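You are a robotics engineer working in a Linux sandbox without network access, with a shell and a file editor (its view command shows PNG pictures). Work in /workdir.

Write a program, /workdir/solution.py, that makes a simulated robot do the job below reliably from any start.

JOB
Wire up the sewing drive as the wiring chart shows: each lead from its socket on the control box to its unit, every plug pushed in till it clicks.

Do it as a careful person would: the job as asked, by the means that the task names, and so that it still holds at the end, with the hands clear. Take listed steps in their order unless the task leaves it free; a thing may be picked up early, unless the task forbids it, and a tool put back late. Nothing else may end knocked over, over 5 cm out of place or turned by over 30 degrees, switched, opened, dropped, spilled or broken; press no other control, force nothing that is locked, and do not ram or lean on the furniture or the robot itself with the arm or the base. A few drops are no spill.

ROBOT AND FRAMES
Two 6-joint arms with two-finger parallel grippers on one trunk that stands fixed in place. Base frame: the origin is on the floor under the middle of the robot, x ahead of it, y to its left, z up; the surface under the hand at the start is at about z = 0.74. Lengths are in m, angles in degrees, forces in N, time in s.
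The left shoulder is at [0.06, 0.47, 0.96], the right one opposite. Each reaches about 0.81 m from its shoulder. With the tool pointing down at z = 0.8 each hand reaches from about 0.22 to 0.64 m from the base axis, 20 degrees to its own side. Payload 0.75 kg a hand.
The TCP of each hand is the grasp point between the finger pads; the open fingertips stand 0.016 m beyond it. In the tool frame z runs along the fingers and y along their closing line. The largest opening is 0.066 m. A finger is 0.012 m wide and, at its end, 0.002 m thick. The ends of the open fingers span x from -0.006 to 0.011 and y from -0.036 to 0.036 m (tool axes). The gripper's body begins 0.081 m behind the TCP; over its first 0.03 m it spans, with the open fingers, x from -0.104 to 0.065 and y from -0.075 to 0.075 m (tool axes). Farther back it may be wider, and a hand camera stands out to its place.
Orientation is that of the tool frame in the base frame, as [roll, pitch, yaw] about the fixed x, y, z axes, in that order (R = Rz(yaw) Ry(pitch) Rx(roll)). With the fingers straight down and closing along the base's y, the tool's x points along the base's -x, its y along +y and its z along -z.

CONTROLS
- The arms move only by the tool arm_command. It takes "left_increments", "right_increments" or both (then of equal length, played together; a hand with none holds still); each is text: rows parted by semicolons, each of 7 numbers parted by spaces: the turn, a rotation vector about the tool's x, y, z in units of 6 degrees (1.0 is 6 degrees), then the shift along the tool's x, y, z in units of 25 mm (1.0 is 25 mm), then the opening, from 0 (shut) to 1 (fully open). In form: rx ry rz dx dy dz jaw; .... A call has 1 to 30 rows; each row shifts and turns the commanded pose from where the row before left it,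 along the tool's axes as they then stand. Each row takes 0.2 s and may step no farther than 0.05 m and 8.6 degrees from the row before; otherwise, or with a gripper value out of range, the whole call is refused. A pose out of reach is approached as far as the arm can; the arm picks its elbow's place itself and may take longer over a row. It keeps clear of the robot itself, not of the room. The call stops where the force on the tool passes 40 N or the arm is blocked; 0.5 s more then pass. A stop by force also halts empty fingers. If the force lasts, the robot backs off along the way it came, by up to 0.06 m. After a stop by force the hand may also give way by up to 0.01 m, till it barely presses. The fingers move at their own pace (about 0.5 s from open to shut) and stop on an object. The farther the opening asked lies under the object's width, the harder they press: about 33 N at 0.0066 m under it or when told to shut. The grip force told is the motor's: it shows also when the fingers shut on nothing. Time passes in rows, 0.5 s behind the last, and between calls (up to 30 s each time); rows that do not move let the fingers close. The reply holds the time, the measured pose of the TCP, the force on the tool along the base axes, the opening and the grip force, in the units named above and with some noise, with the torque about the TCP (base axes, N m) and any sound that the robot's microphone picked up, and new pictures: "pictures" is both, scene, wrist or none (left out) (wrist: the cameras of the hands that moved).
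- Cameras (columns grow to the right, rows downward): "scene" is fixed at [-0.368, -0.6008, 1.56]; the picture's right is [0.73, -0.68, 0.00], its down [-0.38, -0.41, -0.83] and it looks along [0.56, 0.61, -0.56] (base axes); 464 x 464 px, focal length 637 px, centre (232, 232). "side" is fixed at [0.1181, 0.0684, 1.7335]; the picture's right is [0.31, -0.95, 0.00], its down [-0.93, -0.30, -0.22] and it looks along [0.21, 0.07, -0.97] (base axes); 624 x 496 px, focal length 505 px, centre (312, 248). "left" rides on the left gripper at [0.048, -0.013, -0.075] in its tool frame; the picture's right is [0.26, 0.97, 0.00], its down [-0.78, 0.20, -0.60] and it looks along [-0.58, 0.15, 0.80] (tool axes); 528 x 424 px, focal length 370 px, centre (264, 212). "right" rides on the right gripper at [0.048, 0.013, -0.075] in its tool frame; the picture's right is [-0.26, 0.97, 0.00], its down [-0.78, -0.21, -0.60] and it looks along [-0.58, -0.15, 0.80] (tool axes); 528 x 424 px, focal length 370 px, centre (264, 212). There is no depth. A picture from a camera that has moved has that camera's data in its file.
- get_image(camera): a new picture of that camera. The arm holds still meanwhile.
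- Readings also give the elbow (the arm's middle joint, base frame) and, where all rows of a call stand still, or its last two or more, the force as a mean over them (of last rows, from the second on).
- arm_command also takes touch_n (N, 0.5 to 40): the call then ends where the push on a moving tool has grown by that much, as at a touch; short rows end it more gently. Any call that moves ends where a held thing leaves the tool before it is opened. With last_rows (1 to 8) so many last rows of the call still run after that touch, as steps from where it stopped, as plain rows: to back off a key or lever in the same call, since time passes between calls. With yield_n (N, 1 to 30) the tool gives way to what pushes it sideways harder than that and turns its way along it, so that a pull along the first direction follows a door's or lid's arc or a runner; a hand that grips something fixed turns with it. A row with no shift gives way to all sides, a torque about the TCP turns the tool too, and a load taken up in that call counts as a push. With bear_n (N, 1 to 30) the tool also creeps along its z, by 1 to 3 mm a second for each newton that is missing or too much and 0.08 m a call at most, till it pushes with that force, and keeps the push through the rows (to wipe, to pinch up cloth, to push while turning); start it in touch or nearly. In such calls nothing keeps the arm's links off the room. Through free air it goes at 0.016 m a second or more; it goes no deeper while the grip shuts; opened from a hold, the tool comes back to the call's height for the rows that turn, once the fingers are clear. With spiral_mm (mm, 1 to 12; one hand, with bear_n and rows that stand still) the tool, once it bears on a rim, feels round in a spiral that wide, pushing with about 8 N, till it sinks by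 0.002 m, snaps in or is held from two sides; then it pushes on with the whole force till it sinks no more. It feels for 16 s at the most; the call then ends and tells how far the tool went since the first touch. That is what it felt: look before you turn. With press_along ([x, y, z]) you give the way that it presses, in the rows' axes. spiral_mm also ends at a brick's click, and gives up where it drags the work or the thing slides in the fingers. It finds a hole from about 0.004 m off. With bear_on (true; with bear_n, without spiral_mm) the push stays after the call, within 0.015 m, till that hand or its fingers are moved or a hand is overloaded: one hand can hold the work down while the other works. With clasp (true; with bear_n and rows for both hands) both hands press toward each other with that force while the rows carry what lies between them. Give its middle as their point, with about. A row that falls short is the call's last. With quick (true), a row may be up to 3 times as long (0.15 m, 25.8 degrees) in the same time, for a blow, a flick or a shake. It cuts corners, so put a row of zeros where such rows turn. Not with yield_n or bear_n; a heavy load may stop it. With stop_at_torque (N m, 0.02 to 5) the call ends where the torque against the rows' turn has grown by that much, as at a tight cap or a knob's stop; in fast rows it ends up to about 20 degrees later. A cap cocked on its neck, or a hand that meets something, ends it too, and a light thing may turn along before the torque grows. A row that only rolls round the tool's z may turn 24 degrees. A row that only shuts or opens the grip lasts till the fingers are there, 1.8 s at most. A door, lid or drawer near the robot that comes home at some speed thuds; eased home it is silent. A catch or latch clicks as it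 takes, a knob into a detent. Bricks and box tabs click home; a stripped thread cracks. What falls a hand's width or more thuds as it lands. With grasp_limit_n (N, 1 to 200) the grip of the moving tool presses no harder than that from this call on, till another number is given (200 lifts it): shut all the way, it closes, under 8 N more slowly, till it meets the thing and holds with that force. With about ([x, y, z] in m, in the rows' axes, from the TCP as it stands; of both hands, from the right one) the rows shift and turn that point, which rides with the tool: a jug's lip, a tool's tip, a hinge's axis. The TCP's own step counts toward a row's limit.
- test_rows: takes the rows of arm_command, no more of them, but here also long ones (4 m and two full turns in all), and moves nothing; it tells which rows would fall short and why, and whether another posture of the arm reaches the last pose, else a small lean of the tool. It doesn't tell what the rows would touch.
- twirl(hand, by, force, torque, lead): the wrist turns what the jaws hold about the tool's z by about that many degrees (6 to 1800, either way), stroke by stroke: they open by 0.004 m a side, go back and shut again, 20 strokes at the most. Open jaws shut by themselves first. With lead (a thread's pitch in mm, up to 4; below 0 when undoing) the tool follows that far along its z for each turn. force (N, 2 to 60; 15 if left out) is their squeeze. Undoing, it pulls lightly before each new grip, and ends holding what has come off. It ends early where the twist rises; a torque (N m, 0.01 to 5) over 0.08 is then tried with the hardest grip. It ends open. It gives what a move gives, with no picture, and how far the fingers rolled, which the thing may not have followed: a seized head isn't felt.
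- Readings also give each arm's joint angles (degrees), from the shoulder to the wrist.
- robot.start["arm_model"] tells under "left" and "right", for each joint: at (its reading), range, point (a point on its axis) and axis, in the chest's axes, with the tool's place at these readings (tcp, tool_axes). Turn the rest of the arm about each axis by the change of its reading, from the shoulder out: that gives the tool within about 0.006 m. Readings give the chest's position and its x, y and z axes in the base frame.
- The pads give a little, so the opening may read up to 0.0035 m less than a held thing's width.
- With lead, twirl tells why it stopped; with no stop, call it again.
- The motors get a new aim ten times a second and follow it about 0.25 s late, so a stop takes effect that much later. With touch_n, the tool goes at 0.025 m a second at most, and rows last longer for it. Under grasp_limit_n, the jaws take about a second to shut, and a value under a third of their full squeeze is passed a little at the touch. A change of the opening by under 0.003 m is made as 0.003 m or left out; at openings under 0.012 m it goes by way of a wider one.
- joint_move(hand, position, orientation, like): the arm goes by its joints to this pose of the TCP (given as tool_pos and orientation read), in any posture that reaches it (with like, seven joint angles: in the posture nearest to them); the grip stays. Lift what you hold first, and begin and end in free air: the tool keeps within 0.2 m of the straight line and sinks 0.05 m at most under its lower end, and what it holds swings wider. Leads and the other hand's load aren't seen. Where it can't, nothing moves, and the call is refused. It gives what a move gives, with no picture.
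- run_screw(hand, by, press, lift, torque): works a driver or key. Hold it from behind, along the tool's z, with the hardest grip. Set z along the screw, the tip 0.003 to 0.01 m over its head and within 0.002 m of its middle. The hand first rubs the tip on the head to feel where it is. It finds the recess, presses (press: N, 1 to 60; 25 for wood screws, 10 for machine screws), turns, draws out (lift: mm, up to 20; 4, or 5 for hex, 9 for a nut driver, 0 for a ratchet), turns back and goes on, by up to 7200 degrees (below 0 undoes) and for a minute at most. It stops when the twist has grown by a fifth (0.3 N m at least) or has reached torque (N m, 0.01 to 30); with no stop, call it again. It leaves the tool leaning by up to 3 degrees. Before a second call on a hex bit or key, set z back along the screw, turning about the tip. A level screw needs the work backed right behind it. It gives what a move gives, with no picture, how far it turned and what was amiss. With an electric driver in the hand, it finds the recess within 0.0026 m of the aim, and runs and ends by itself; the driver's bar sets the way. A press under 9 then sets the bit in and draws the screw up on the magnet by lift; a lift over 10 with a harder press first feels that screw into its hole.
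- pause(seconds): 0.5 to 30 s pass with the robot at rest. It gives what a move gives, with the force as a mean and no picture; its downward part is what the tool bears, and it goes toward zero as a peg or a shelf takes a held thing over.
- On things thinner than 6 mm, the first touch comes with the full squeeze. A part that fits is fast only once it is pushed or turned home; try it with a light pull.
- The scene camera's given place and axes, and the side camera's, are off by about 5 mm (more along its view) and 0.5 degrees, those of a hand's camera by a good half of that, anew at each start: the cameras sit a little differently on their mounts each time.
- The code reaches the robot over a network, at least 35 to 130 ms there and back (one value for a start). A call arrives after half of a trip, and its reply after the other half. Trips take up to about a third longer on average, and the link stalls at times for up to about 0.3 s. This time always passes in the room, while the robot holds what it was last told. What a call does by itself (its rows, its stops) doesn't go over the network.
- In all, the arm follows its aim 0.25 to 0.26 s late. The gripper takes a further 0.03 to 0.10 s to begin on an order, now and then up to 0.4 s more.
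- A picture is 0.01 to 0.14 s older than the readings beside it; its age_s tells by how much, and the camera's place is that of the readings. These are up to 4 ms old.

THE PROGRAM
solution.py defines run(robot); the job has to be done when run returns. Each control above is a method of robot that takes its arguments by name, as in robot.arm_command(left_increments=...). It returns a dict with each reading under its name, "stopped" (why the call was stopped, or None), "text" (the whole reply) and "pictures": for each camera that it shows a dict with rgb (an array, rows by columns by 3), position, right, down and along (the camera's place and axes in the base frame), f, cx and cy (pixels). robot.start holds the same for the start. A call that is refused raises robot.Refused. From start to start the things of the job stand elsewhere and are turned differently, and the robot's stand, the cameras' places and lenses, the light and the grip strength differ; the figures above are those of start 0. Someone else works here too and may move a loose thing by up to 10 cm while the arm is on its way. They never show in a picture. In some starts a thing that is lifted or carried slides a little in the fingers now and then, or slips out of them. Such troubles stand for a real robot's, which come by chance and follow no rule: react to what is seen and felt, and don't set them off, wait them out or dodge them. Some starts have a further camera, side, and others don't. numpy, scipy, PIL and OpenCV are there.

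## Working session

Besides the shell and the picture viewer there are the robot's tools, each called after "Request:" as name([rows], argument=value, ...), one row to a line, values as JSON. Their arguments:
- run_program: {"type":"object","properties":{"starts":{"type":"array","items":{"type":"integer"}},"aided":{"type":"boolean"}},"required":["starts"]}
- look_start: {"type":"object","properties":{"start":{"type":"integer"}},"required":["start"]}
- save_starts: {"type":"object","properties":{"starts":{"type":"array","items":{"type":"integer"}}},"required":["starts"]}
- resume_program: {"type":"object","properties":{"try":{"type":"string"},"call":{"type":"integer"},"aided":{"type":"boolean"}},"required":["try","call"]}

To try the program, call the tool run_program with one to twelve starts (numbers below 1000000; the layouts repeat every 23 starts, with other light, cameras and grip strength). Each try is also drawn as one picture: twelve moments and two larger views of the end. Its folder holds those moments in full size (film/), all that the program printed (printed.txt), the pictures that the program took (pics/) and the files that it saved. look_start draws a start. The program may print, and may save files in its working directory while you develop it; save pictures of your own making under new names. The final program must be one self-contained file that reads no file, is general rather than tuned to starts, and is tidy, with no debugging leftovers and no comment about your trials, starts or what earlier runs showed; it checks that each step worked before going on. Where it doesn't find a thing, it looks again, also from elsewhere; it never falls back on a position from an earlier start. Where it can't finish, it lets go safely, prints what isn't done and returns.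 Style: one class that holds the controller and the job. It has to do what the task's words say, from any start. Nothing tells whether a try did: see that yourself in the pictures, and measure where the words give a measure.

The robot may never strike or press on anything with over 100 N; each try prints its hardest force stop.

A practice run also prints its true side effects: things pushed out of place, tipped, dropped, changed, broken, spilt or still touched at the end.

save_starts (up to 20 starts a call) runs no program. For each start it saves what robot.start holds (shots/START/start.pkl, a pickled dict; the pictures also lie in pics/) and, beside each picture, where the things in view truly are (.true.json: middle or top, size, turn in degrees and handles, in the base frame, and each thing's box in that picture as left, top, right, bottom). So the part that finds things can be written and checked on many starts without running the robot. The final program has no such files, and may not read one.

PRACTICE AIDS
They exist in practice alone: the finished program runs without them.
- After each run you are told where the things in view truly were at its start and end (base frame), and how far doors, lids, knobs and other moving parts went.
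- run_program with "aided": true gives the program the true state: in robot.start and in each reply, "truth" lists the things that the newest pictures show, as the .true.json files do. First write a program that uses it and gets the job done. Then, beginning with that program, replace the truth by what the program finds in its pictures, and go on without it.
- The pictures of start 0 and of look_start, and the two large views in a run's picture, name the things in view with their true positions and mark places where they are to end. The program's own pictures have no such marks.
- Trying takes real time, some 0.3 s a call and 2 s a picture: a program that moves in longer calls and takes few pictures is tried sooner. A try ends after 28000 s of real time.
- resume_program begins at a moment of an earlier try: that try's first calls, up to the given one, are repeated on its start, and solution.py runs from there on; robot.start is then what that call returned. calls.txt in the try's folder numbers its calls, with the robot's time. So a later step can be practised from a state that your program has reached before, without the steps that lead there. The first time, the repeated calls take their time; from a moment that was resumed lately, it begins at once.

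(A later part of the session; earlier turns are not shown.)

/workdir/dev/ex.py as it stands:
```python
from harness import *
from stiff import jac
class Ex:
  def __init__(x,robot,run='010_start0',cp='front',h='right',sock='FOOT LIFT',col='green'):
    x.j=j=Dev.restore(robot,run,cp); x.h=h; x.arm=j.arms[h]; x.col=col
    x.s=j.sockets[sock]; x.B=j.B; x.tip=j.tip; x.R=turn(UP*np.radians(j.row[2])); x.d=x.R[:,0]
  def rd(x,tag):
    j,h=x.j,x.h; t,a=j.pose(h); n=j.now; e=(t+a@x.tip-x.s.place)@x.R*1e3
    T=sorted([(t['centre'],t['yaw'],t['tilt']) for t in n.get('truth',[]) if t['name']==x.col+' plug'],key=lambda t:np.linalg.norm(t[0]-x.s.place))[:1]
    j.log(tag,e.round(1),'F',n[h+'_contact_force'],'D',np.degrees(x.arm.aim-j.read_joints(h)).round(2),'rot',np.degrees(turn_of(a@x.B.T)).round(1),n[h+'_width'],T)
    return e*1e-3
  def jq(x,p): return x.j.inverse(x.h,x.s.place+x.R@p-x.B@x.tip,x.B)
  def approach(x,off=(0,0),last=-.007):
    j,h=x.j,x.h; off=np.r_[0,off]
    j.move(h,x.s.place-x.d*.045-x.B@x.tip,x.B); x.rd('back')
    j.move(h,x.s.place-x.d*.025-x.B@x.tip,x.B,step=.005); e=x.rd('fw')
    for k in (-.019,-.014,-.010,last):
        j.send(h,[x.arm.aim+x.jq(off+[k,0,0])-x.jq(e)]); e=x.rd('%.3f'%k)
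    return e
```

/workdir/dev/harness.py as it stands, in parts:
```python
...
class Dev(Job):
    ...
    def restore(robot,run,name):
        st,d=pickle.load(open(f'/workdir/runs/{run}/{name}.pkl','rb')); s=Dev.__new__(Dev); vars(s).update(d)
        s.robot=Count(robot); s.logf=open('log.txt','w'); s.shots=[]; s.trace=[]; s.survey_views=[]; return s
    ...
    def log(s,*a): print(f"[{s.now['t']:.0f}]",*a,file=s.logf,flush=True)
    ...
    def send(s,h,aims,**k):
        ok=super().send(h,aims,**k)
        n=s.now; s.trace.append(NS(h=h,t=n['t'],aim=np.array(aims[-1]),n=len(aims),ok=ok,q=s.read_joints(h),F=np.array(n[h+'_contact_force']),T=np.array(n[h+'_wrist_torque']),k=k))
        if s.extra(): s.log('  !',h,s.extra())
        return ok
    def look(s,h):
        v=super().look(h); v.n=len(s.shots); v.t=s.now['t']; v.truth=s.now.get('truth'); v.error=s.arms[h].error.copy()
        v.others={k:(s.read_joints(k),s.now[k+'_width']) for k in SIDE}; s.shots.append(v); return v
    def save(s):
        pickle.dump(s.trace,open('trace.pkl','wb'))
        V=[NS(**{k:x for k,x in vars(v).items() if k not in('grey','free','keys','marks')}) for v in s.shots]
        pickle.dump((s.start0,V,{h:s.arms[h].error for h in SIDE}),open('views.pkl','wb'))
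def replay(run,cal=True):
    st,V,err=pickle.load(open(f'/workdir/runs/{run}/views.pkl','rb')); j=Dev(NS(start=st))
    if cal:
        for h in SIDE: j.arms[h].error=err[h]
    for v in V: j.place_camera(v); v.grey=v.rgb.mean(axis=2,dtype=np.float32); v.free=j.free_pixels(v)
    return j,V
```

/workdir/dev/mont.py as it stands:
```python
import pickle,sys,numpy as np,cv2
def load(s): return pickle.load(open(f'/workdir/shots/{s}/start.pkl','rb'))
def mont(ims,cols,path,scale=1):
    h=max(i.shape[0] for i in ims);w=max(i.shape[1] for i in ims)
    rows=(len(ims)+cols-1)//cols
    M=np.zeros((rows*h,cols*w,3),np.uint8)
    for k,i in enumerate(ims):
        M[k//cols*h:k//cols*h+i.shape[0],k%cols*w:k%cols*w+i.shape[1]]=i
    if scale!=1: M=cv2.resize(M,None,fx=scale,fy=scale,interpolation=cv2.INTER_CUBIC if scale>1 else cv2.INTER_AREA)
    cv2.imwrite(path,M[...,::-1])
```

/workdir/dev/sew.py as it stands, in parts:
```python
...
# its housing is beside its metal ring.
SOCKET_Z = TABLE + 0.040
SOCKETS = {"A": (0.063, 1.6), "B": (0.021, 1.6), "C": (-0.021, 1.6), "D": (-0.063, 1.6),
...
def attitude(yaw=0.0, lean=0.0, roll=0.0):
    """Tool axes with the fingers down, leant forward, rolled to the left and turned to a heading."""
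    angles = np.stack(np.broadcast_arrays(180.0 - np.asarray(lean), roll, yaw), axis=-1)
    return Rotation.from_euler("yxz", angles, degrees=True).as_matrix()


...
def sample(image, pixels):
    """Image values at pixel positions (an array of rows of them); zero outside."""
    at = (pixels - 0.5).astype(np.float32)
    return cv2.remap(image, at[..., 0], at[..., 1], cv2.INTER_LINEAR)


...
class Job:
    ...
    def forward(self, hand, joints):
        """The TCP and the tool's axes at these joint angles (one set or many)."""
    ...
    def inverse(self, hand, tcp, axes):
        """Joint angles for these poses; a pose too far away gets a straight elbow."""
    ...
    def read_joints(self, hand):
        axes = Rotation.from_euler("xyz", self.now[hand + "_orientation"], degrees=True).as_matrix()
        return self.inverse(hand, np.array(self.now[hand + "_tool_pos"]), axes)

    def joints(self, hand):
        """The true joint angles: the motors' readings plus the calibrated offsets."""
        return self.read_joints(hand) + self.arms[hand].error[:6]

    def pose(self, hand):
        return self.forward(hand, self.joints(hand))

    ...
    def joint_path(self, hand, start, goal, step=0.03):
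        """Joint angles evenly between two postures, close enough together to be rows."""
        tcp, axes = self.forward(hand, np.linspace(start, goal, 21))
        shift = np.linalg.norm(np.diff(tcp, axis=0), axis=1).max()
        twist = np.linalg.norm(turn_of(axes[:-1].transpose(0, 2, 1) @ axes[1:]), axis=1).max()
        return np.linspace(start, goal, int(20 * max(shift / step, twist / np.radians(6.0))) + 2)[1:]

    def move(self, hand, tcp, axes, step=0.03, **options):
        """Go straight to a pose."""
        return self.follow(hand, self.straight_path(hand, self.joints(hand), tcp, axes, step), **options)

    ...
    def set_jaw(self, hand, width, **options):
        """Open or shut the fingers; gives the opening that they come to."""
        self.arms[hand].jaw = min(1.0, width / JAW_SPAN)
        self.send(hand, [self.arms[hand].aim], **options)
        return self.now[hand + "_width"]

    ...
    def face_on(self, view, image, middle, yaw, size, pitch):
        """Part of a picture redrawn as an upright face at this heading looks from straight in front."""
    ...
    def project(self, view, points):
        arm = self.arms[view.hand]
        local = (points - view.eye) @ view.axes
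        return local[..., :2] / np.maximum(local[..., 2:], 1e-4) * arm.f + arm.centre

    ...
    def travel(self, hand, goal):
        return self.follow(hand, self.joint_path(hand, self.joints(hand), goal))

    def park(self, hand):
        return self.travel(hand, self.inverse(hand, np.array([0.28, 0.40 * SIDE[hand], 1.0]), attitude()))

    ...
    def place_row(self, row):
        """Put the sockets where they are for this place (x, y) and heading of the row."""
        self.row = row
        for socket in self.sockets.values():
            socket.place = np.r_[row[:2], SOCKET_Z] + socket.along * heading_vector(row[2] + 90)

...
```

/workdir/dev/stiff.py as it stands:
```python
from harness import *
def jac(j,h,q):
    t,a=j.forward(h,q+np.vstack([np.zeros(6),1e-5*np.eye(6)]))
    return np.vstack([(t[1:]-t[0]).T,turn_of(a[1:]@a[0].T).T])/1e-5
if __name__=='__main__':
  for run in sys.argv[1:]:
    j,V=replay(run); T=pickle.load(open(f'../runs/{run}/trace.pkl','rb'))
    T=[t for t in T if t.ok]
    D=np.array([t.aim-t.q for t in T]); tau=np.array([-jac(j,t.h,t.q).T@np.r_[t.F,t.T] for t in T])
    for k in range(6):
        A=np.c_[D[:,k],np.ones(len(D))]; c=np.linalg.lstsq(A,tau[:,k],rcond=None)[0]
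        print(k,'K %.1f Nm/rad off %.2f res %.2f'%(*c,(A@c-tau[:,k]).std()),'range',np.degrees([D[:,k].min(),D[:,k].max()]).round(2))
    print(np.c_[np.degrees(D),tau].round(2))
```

```bash
cd /workdir && cat >> dev/ex.py <<'E'
  def push(x,off,beta,step=2.,n=16,sign=1,quiet=True):
    j,h=x.j,x.h; K=np.array([70,250,210,40,120,15.]); t,a=j.pose(h); e=(t+a@x.tip-x.s.place)@x.R
    f=x.R@[1,np.tan(np.radians(beta))*(1 if h=='right' else -1),0]*sign
    J=jac(j,h,j.joints(h)); W=np.r_[f,np.cross(x.B@x.tip,f)]; S=[]
    for i in range(n):
        dq=J.T@W*step/K+x.jq(np.array([e[0],*off]))-j.joints(h)
        ok=j.send(h,[x.arm.aim+dq]); t,a=j.pose(h); e=(t+a@x.tip-x.s.place)@x.R; S.append(round(float(e[0])*1e3,1))
        if not quiet: x.rd('push')
        if not ok or 'heard' in j.now['text'] or e[0]<-.012: break
    x.rd(f'end F={step*(i+1)}'); j.log('   ',S)
    j.send(h,list(j.joint_path(h,x.arm.aim,j.read_joints(h)+x.arm.sag))); x.rd('relaxed')
  def quiet_approach(x,off):
    j,h=x.j,x.h; off=np.r_[0,off]
    j.move(h,x.s.place-x.d*.04-x.B@x.tip,x.B)
    j.move(h,x.s.place-x.d*.025-x.B@x.tip,x.B,step=.005)
    for k in (-.019,-.014,-.010,-.007,-.0045):
        t,a=j.pose(h); e=(t+a@x.tip-x.s.place)@x.R
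        j.send(h,[x.arm.aim+x.jq(off+[k,0,0])-x.jq(e)])
        if k==-.007: x.rd('pre')
E
cat > solution.py <<'E'
import sys,os
sys.path.insert(0,'/workdir/dev')
from ex import *
def run(robot):
    x=Ex(robot); j=x.j; h=x.h
    try:
        for beta in (10,20,30):
            off=(0,.0012); j.log('==== beta',beta)
            x.quiet_approach(off); x.push(off,beta); j.log('pull'); x.push(off,10,sign=-1)
    finally: j.save()
E
```

```text
(no output)
```

Request:
resume_program(try="010_start0", call=85, aided=true)

```text
start 0: the program ran to its end; ended at 154 s after 56 calls; force stops 1, the hardest at 40 N; side effects: sd green b is still touched; picture: runs/017_start0/film.png
truly, at the start (base frame, m): red lead middle [0.286, 0.145, 0.743]; red plug middle [0.375, 0.224, 0.747], turned -73.0 degrees; red plug middle [0.404, 0.128, 0.747], turned -73.0 degrees; yellow lead middle [0.297, 0.316, 0.743]; yellow plug middle [0.38, 0.402, 0.747], turned -69.0 degrees; yellow plug middle [0.416, 0.309, 0.747], turned -69.0 degrees; green lead middle [0.281, -0.197, 0.743]; green plug middle [0.344, -0.095, 0.747], turned -57.0 degrees; green plug middle [0.399, -0.179, 0.747], turned -57.0 degrees; purple lead middle [0.341, -0.034, 0.743]; purple plug middle [0.403, 0.063, 0.747], turned -53.0 degrees; purple plug middle [0.463, -0.016, 0.747], turned -53.0 degrees; wiring chart middle [0.674, 0.103, 0.873], turned -88.0 degrees; keeper nut middle [0.404, 0.477, 0.749], turned -90.0 degrees; guide roller middle [0.254, 0.487, 0.747], turned -90.0 degrees; keeper plate middle [0.325, 0.513, 0.744], turned -90.0 degrees
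truly, at the end (base frame, m): red lead middle [0.286, 0.145, 0.743]; red plug middle [0.375, 0.224, 0.747], turned -73.0 degrees; red plug middle [0.404, 0.128, 0.747], turned -73.0 degrees; yellow lead middle [0.297, 0.316, 0.743]; yellow plug middle [0.38, 0.402, 0.747], turned -69.0 degrees; yellow plug middle [0.416, 0.309, 0.747], turned -69.0 degrees; green lead middle [0.359, -0.145, 0.747]; green plug middle [0.344, -0.095, 0.748], turned -57.0 degrees; green plug middle [0.481, -0.061, 0.777], turned -81.0 degrees; purple lead middle [0.341, -0.034, 0.743]; purple plug middle [0.403, 0.063, 0.747], turned -53.0 degrees; purple plug middle [0.463, -0.016, 0.747], turned -53.0 degrees; wiring chart middle [0.674, 0.103, 0.873], turned -88.0 degrees; guide roller middle [0.254, 0.487, 0.747], turned -90.0 degrees; keeper plate middle [0.325, 0.513, 0.744], turned -90.0 degrees; keeper nut middle [0.404, 0.477, 0.749], turned -90.0 degrees
```

```bash
cd /workdir/dev && cat ../runs/017_start0/log.txt
```

```text
[108] ==== beta 10
[114] pre [-7.5 -0.2  1.4] F [-6.9, -6.4, 1.9] D [-0.42  0.72 -1.12  0.23  0.38 -0.72] rot [-0.3 -0.1 -0.2] 0.0137 [([0.471, -0.06, 0.781], -90.0, 90)]
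[124]   ! right ['heard: snap']
[124] end F=24.0 [ 3.5 -0.1  3.7] F [-25.5, -5.8, -1.9] D [-6.49 -0.07 -2.49 -1.86 -0.38 -0.07] rot [ 0.3 -0.7  0. ] 0.0137 [([0.482, -0.06, 0.783], -90.0, 88)]
[124]     [-4.3, -4.0, -3.0, -2.3, -2.0, -1.9, -1.7, -0.5, -0.3, 0.1, 1.5, 3.5]
[125] relaxed [ 3.9 -1.1  3.5] F [0.9, 0.6, 3.4] D [ 0.28  0.21  0.22  0.13  0.12 -0.32] rot [ 0.3 -0.4 -0.3] 0.0135 [([0.482, -0.06, 0.783], -90.0, 87)]
[125] pull
[135]   ! right ['stopped in row 1 (right hand): the arm was blocked; the commanded pose is now the measured one']
[135] end F=26.0 [ 3.4 -0.2  0.1] F [-0.3, 0.4, -2.3] D [0. 0. 0. 0. 0. 0.] rot [-0.   0.1  0.1] 0.0135 [([0.482, -0.06, 0.78], -89.0, 94)]
[135]     [3.8, 3.9, 4.1, 3.9, 3.9, 3.9, 3.8, 3.7, 3.6, 3.5, 3.4, 3.3, 3.4]
[136] relaxed [ 3.5 -0.2  0.1] F [0.0, 0.8, 0.9] D [ 0.01  0.49  0.02 -0.01  0.14  0.02] rot [-0.   0.1  0.1] 0.0135 [([0.482, -0.06, 0.78], -89.0, 94)]
[136] ==== beta 20
[137]   ! right ['stopped in row 2 (right hand): the force on the tool passed its limit at 40 N (the readings are from after the stop); the commanded pose is now the measured one']
[141] pre [-15.    5.9  -1.1] F [-10.9, -5.7, 1.4] D [-1.84  0.06 -0.58  0.78  0.72 -1.14] rot [-0.3  0.3  1.8] 0.0 [([0.48, -0.061, 0.781], -85.0, 93)]
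[143] end F=2.0 [-14.4   6.1  -1.9] F [-5.1, 9.6, 0.8] D [-3.37 -1.08  0.48 -1.84 -0.16  0.91] rot [0.2 0.4 0.6] 0.0 [([0.48, -0.061, 0.781], -84.0, 94)]
[143]     [-14.4]
[144] relaxed [-14.3   7.2  -2.3] F [-9.8, -5.5, 4.2] D [-1.01  0.13 -0.41  0.2  -0.18 -0.52] rot [ 0.3 -0.1  0.6] 0.0 [([0.48, -0.061, 0.781], -86.0, 94)]
[144] pull
[144] end F=2.0 [-14.4   7.3  -2.8] F [2.4, 6.7, -0.5] D [-0.78 -0.91  0.92 -0.28  0.31  0.18] rot [0.5 0.  0.6] 0.0 [([0.48, -0.061, 0.78], -87.0, 94)]
[144]     [-14.4]
[145] relaxed [-14.1   8.6  -2.1] F [-10.7, -5.2, 5.2] D [-0.91  0.2  -0.27 -0.42 -0.37  0.16] rot [ 0.7 -0.3  0.8] 0.0 [([0.481, -0.06, 0.781], -89.0, 93)]
[145] ==== beta 30
[151] pre [-15.1   4.8  -1.6] F [-14.4, -7.8, 2.4] D [-1.66 -0.02 -0.73  0.56  0.19 -1.06] rot [-0.7  1.1  1.3] 0.0 [([0.481, -0.061, 0.78], -85.0, 95)]
[152] end F=2.0 [-14.1   6.6  -4. ] F [-5.1, 9.2, -1.5] D [-3.15 -1.53  0.39 -1.54 -0.27  0.75] rot [-0.1  0.3  0.9] 0.0 [([0.481, -0.06, 0.779], -85.0, 99)]
[152]     [-14.1]
[153] relaxed [-13.8   7.4  -6.3] F [-9.4, -7.8, 5.9] D [-0.33  0.36 -0.07  0.54  0.34 -0.74] rot [-0.1 -0.   0.8] 0.0 [([0.481, -0.06, 0.778], -85.0, 101)]
[153] pull
[154] end F=2.0 [-14.5   5.4  -6.4] F [7.5, 9.8, -0.8] D [-0.1  -0.93  1.04  0.58  0.89 -0.36] rot [0.  0.1 0.6] 0.0 [([0.481, -0.061, 0.778], -82.0, 101)]
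[154]     [-14.5]
[154] relaxed [-14.    6.1  -7.2] F [-6.9, -4.5, 7.6] D [-0.25  0.54 -0.11  0.24  0.26 -0.13] rot [-0.  -0.3  0.8] 0.0 [([0.481, -0.061, 0.777], -81.0, 102)]
```

```bash
cd /workdir
sed -i 's/SOCKET_Z = TABLE + 0.040/SOCKET_Z = TABLE + 0.042/' dev/sew.py; cd dev; python3 - <<'E'
import cv2,glob
from mont import *
f=sorted(glob.glob('../runs/015_start0/film/*'))
a=cv2.imread(f[-1])[...,::-1];b=cv2.imread('../runs/015_start0/film.png')[...,::-1];print(a.shape,b.shape)
cv2.imwrite('../v/a.png',b[...,::-1])
E
```

```text
(400, 640, 3) (1000, 1280, 3)
```

View /workdir/v/a.png

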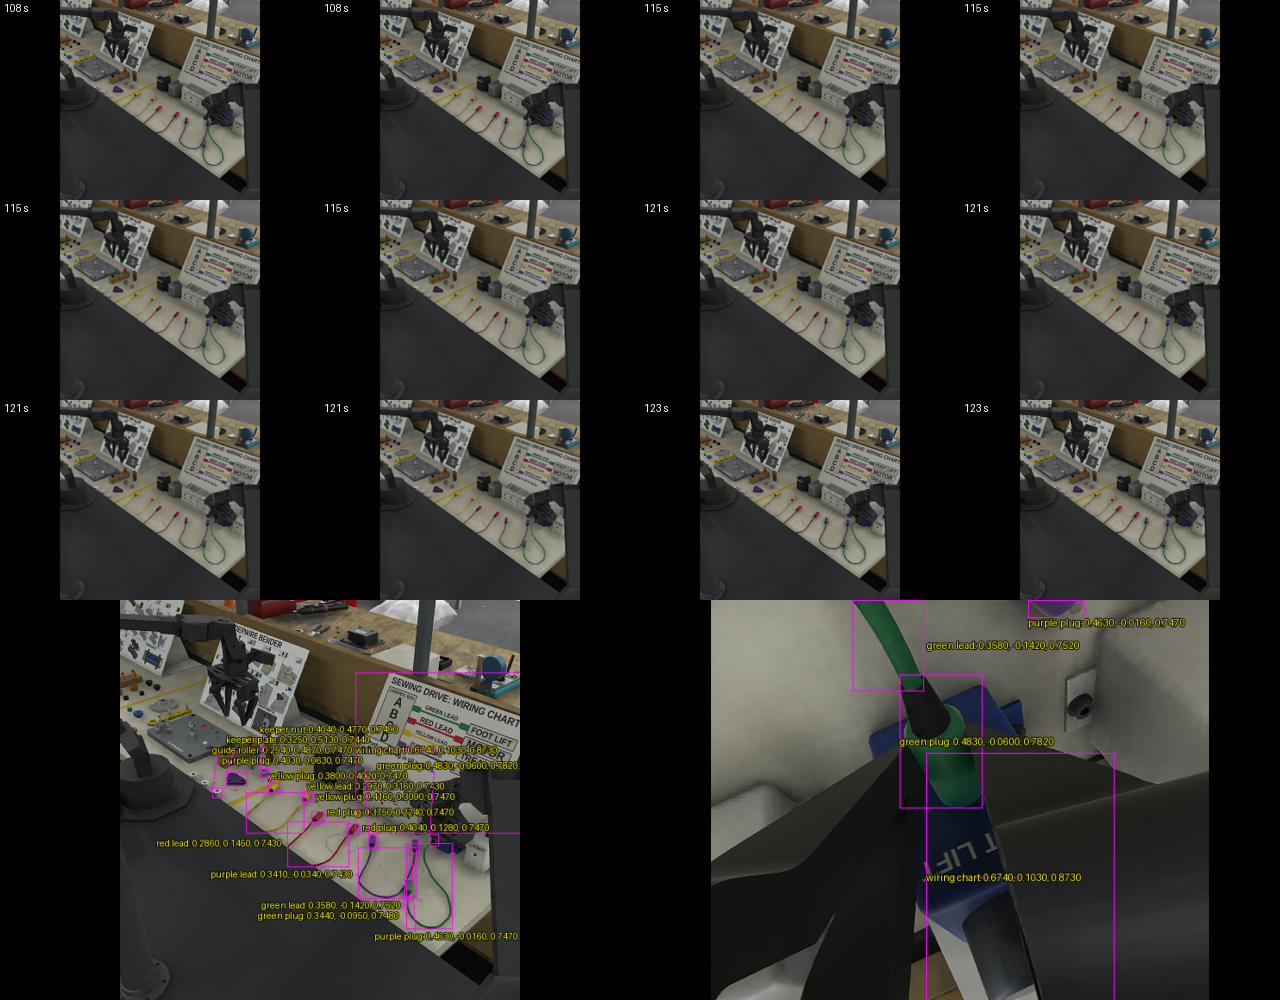

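```bash
cd /workdir && cat > solution.py <<'E'
import sys,os
sys.path.insert(0,'/workdir/dev')
from ex import *
def run(robot):
    j=Dev.restore(robot,'009_start0','cal')
    try:
        j.travel('left',j.inverse('left',np.array([.36,.13,.93]),attitude(0,0,0))); j.set_jaw('left',.015)
        j.travel('right',j.inverse('right',np.array([.36,-.13,.95]),attitude(90,50,0))); j.look('right')
        j.travel('left',j.inverse('left',np.array([.36,.13,.93]),attitude(-90,0,0))); j.look('right')
        j.park('left')
        j.travel('right',j.inverse('right',np.array([.36,-.05,.93]),attitude(20,35,0))); j.look('right')
        for h,sd in SIDE.items():
            j.park('right'); j.set_jaw(h,.066)
            for y,yaw in ((0.1,0),(0.3,0)):
                j.travel(h,j.inverse(h,np.array([.29,y*sd,1.05]),attitude(yaw,0,0))); j.look(h)
            j.park(h)
    finally: j.save()
E
```

```text
(no output)
```

Request:
resume_program(try="009_start0", call=57)

```text
start 0: the program ran to its end; ended at 127 s after 23 calls; force stops 0; side effects: none; picture: runs/018_start0/film.png
truly, at the start (base frame, m): red lead middle [0.286, 0.145, 0.743]; red plug middle [0.375, 0.224, 0.747], turned -73.0 degrees; red plug middle [0.404, 0.128, 0.747], turned -73.0 degrees; yellow lead middle [0.297, 0.316, 0.743]; yellow plug middle [0.38, 0.402, 0.747], turned -69.0 degrees; yellow plug middle [0.416, 0.309, 0.747], turned -69.0 degrees; green lead middle [0.281, -0.197, 0.743]; green plug middle [0.344, -0.095, 0.747], turned -57.0 degrees; green plug middle [0.399, -0.179, 0.747], turned -57.0 degrees; purple lead middle [0.341, -0.034, 0.743]; purple plug middle [0.403, 0.063, 0.747], turned -53.0 degrees; purple plug middle [0.463, -0.016, 0.747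], turned -53.0 degrees; wiring chart middle [0.674, 0.103, 0.873], turned -88.0 degrees; keeper nut middle [0.404, 0.477, 0.749], turned -90.0 degrees; guide roller middle [0.254, 0.487, 0.747], turned -90.0 degrees; keeper plate middle [0.325, 0.513, 0.744], turned -90.0 degrees
truly, at the end (base frame, m): red lead middle [0.286, 0.145, 0.743]; red plug middle [0.375, 0.224, 0.747], turned -73.0 degrees; red plug middle [0.404, 0.128, 0.747], turned -73.0 degrees; yellow lead middle [0.297, 0.316, 0.743]; yellow plug middle [0.38, 0.402, 0.747], turned -69.0 degrees; yellow plug middle [0.416, 0.309, 0.747], turned -69.0 degrees; green lead middle [0.281, -0.197, 0.743]; green plug middle [0.344, -0.095, 0.747], turned -57.0 degrees; green plug middle [0.399, -0.179, 0.747], turned -57.0 degrees; purple lead middle [0.341, -0.034, 0.743]; purple plug middle [0.403, 0.063, 0.747], turned -53.0 degrees; purple plug middle [0.463, -0.016, 0.747], turned -53.0 degrees; guide roller middle [0.254, 0.487, 0.747], turned -90.0 degrees; keeper plate middle [0.325, 0.513, 0.744], turned -90.0 degrees; keeper nut middle [0.404, 0.477, 0.749], turned -90.0 degrees; guide roller middle [0.254, 0.545, 0.747], turned -90.0 degrees
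```

```bash
cd /workdir/dev && cat ../runs/018_start0/log.txt; cat > t.py <<'E'
from harness import *
from mont import *
j,V=replay('018_start0')
ims=[]
for v in V:
    im=(255*(v.rgb/255)**.7).astype(np.uint8)
    if v.n<2:
        t,a=j.forward('left',v.others['left'][0]+j.arms['left'].error[:6])
        for p in product((-.104,.065),(-.075,.075),(-.081,-.111)): cv2.circle(im,tuple(int(x) for x in j.project(v,t+a@p)),2,(255,0,0),-1)
    ims.append(im[::-1,::-1])
mont(ims,3,'../v/a.png',.9)
E
python3 t.py
```

```text
(no output)
```

View /workdir/v/a.png

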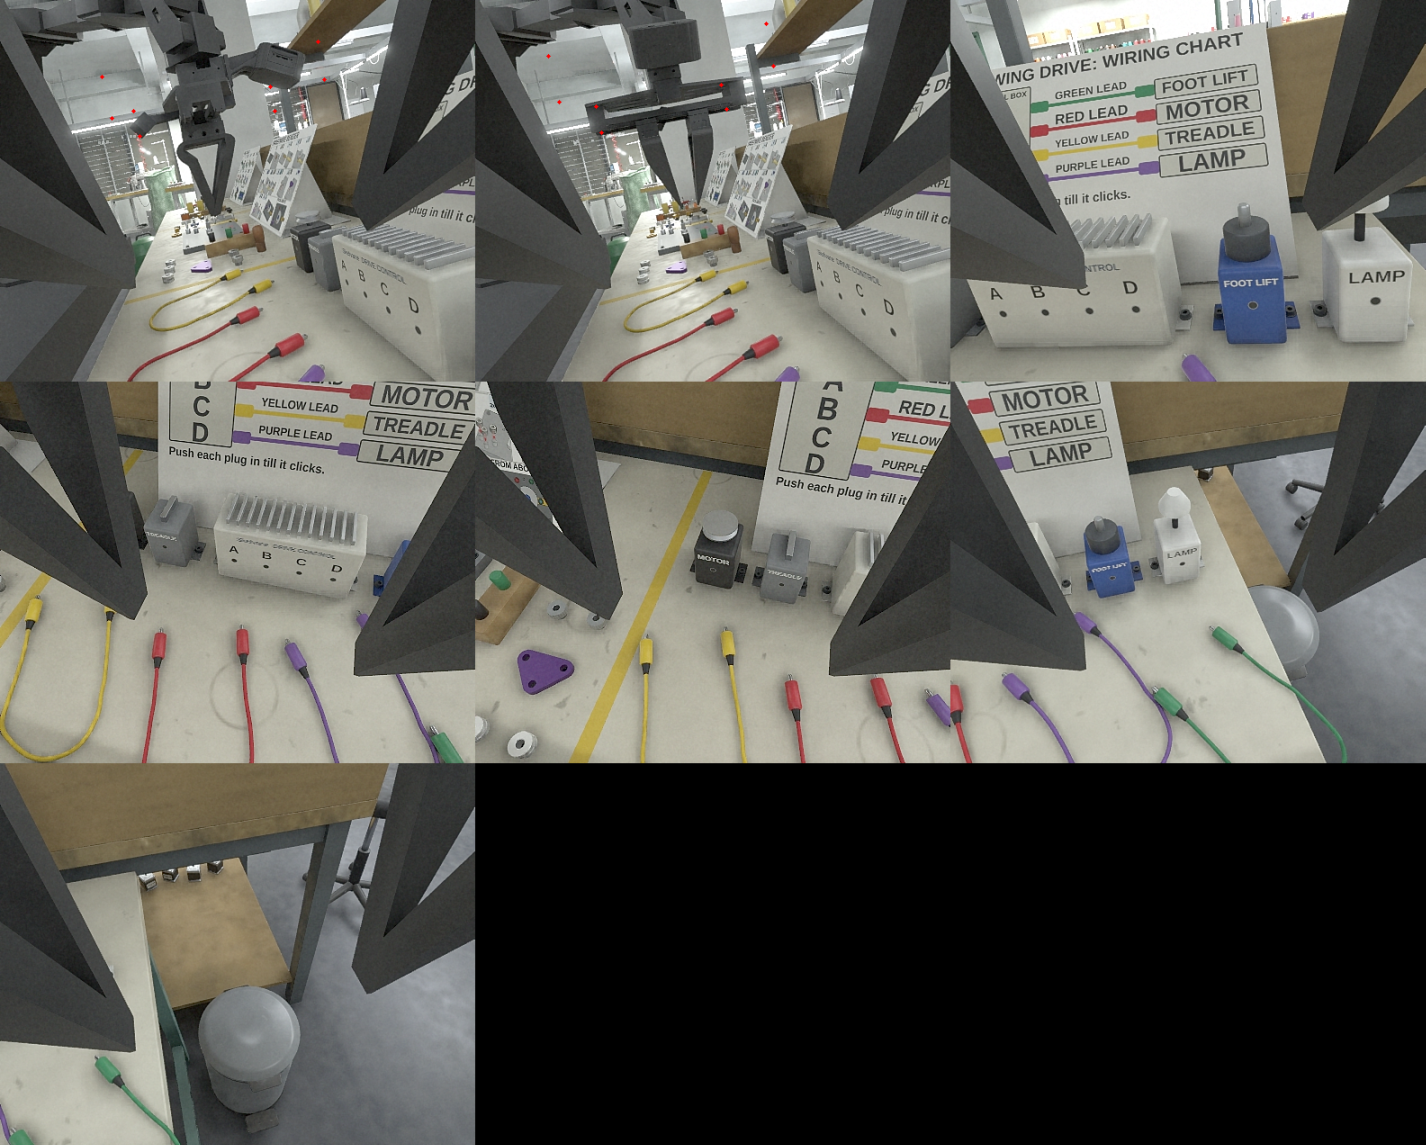

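```bash
cd /workdir/dev && cat > t.py <<'E'
from harness import *
from mont import *
j,V=replay('018_start0')
ims=[]
for v,ax,off in ((V[0],0,[0,0,0]),(V[1],1,[0,0,0])):
    t,a=j.forward('left',v.others['left'][0]+j.arms['left'].error[:6])
    print((v.eye-t)@a)
    g=t+(np.arange(520)[None,:,None]-260)*5e-4*a[:,ax]+(np.arange(440)[:,None,None]-400)*5e-4*a[:,2]
    im=sample(v.rgb,j.project(v,g)); im=(255*(im/255)**.6).astype(np.uint8)
    for k in range(20,520,40): im[::4,k]=(255,0,0)
    for k in range(0,440,40): im[k,::4]=(255,0,0)
    im[:,260]=im[400]=(255,255,0)
    ims.append(im)
j.place_row(np.array([0.5006,0.1048,0.6501]))
v=V[2]; im=j.face_on(v,v.rgb,np.array([.53,-.05,.82]),0,(.26,.2),.0005)
for k in range(0,400,40): im[k,::4]=(255,0,0)
ims.append(im)
mont(ims,3,'../v/a.png',.9)
E
python3 t.py
```

```text
[ 0.0201 -0.3363 -0.0348]
[-0.3391 -0.0226 -0.0236]
```

View /workdir/v/a.png

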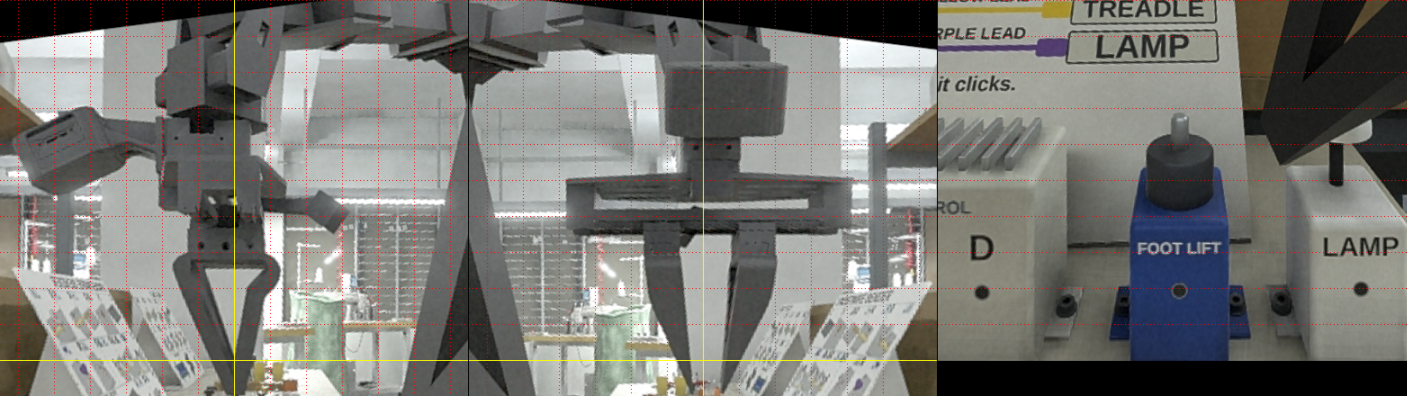

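```bash
cd /workdir
cd dev; cat > t.py <<'E'
import json,glob,numpy as np,cv2
np.set_printoptions(suppress=True,linewidth=200,precision=2)
S={}
for s in range(40):
  for c in('left','right'):
    im=cv2.imread(f'../shots/{s}/pics/000_{c}.png')[...,::-1].astype(float)
    T=json.load(open(f'../shots/{s}/pics/000_{c}.true.json'))['things']
    f=im.reshape(-1,3); b=f[(f.mean(1)>np.percentile(f.mean(1),70))]; w=np.median(b,0); S.setdefault('table',[]).append(np.r_[w/w.mean(),w.mean()])
    for t in T:
        if t['name'].endswith('plug'):
            l,tp,r,bt=t['box']; p=im[tp:bt,l:r].reshape(-1,3)
            if len(p)<100: continue
            q=p/w*w.mean(); ch=q.max(1)-q.min(1); m=ch>max(.6*ch.max(),25)
            if m.sum()<40: continue
            v=np.median(q[m],0); hsv=cv2.cvtColor(np.float32(v[None,None]/255),cv2.COLOR_RGB2HSV)[0,0]
            S.setdefault(t['name'],[]).append(np.r_[v/w.mean(),hsv[0] if hsv[0]<330 else hsv[0]-360,hsv[1]])
for k,v in S.items(): print(k,len(v));print(np.percentile(v,[2,10,50,90,98],axis=0))
E
python3 t.py
```

```text
Traceback (most recent call last):
  File "/workdir/dev/t.py", line 11, in <module>
    l,tp,r,bt=t['box']; p=im[tp:bt,l:r].reshape(-1,3)
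              ~^^^^^^^
KeyError: 'box'
```

```bash
cd /workdir/dev; sed -i "s/if t\['name'\].endswith('plug'):/if t['name'].endswith('plug') and 'box' in t:/" t.py; python3 t.py
```

```text
table 80
[[  1.     1.01   0.84 109.02]
 [  1.02   1.01   0.87 126.53]
 [  1.07   1.02   0.91 145.83]
 [  1.11   1.03   0.96 160.93]
 [  1.14   1.04   0.97 173.7 ]]
red plug 108
[[ 0.76  0.21  0.26 -5.6   0.66]
 [ 0.82  0.23  0.27 -5.43  0.69]
 [ 0.88  0.26  0.3  -4.62  0.71]
 [ 0.93  0.28  0.33 -3.75  0.73]
 [ 0.97  0.31  0.36 -2.97  0.74]]
yellow plug 80
[[ 0.91  0.78  0.24 48.25  0.69]
 [ 1.03  0.9   0.26 48.77  0.7 ]
 [ 1.12  0.97  0.31 49.43  0.72]
 [ 1.19  1.04  0.33 50.    0.75]
 [ 1.22  1.07  0.35 50.48  0.76]]
green plug 78
[[  0.26   0.58   0.41 145.78   0.46]
 [  0.28   0.59   0.43 146.57   0.49]
 [  0.3    0.62   0.45 147.87   0.52]
 [  0.33   0.66   0.49 150.58   0.53]
 [  0.35   0.71   0.52 152.33   0.55]]
purple plug 100
[[  0.43   0.29   0.63 259.48   0.49]
 [  0.49   0.35   0.75 260.31   0.5 ]
 [  0.54   0.38   0.8  261.59   0.52]
 [  0.56   0.41   0.84 263.4    0.53]
 [  0.6    0.44   0.88 265.52   0.54]]
```

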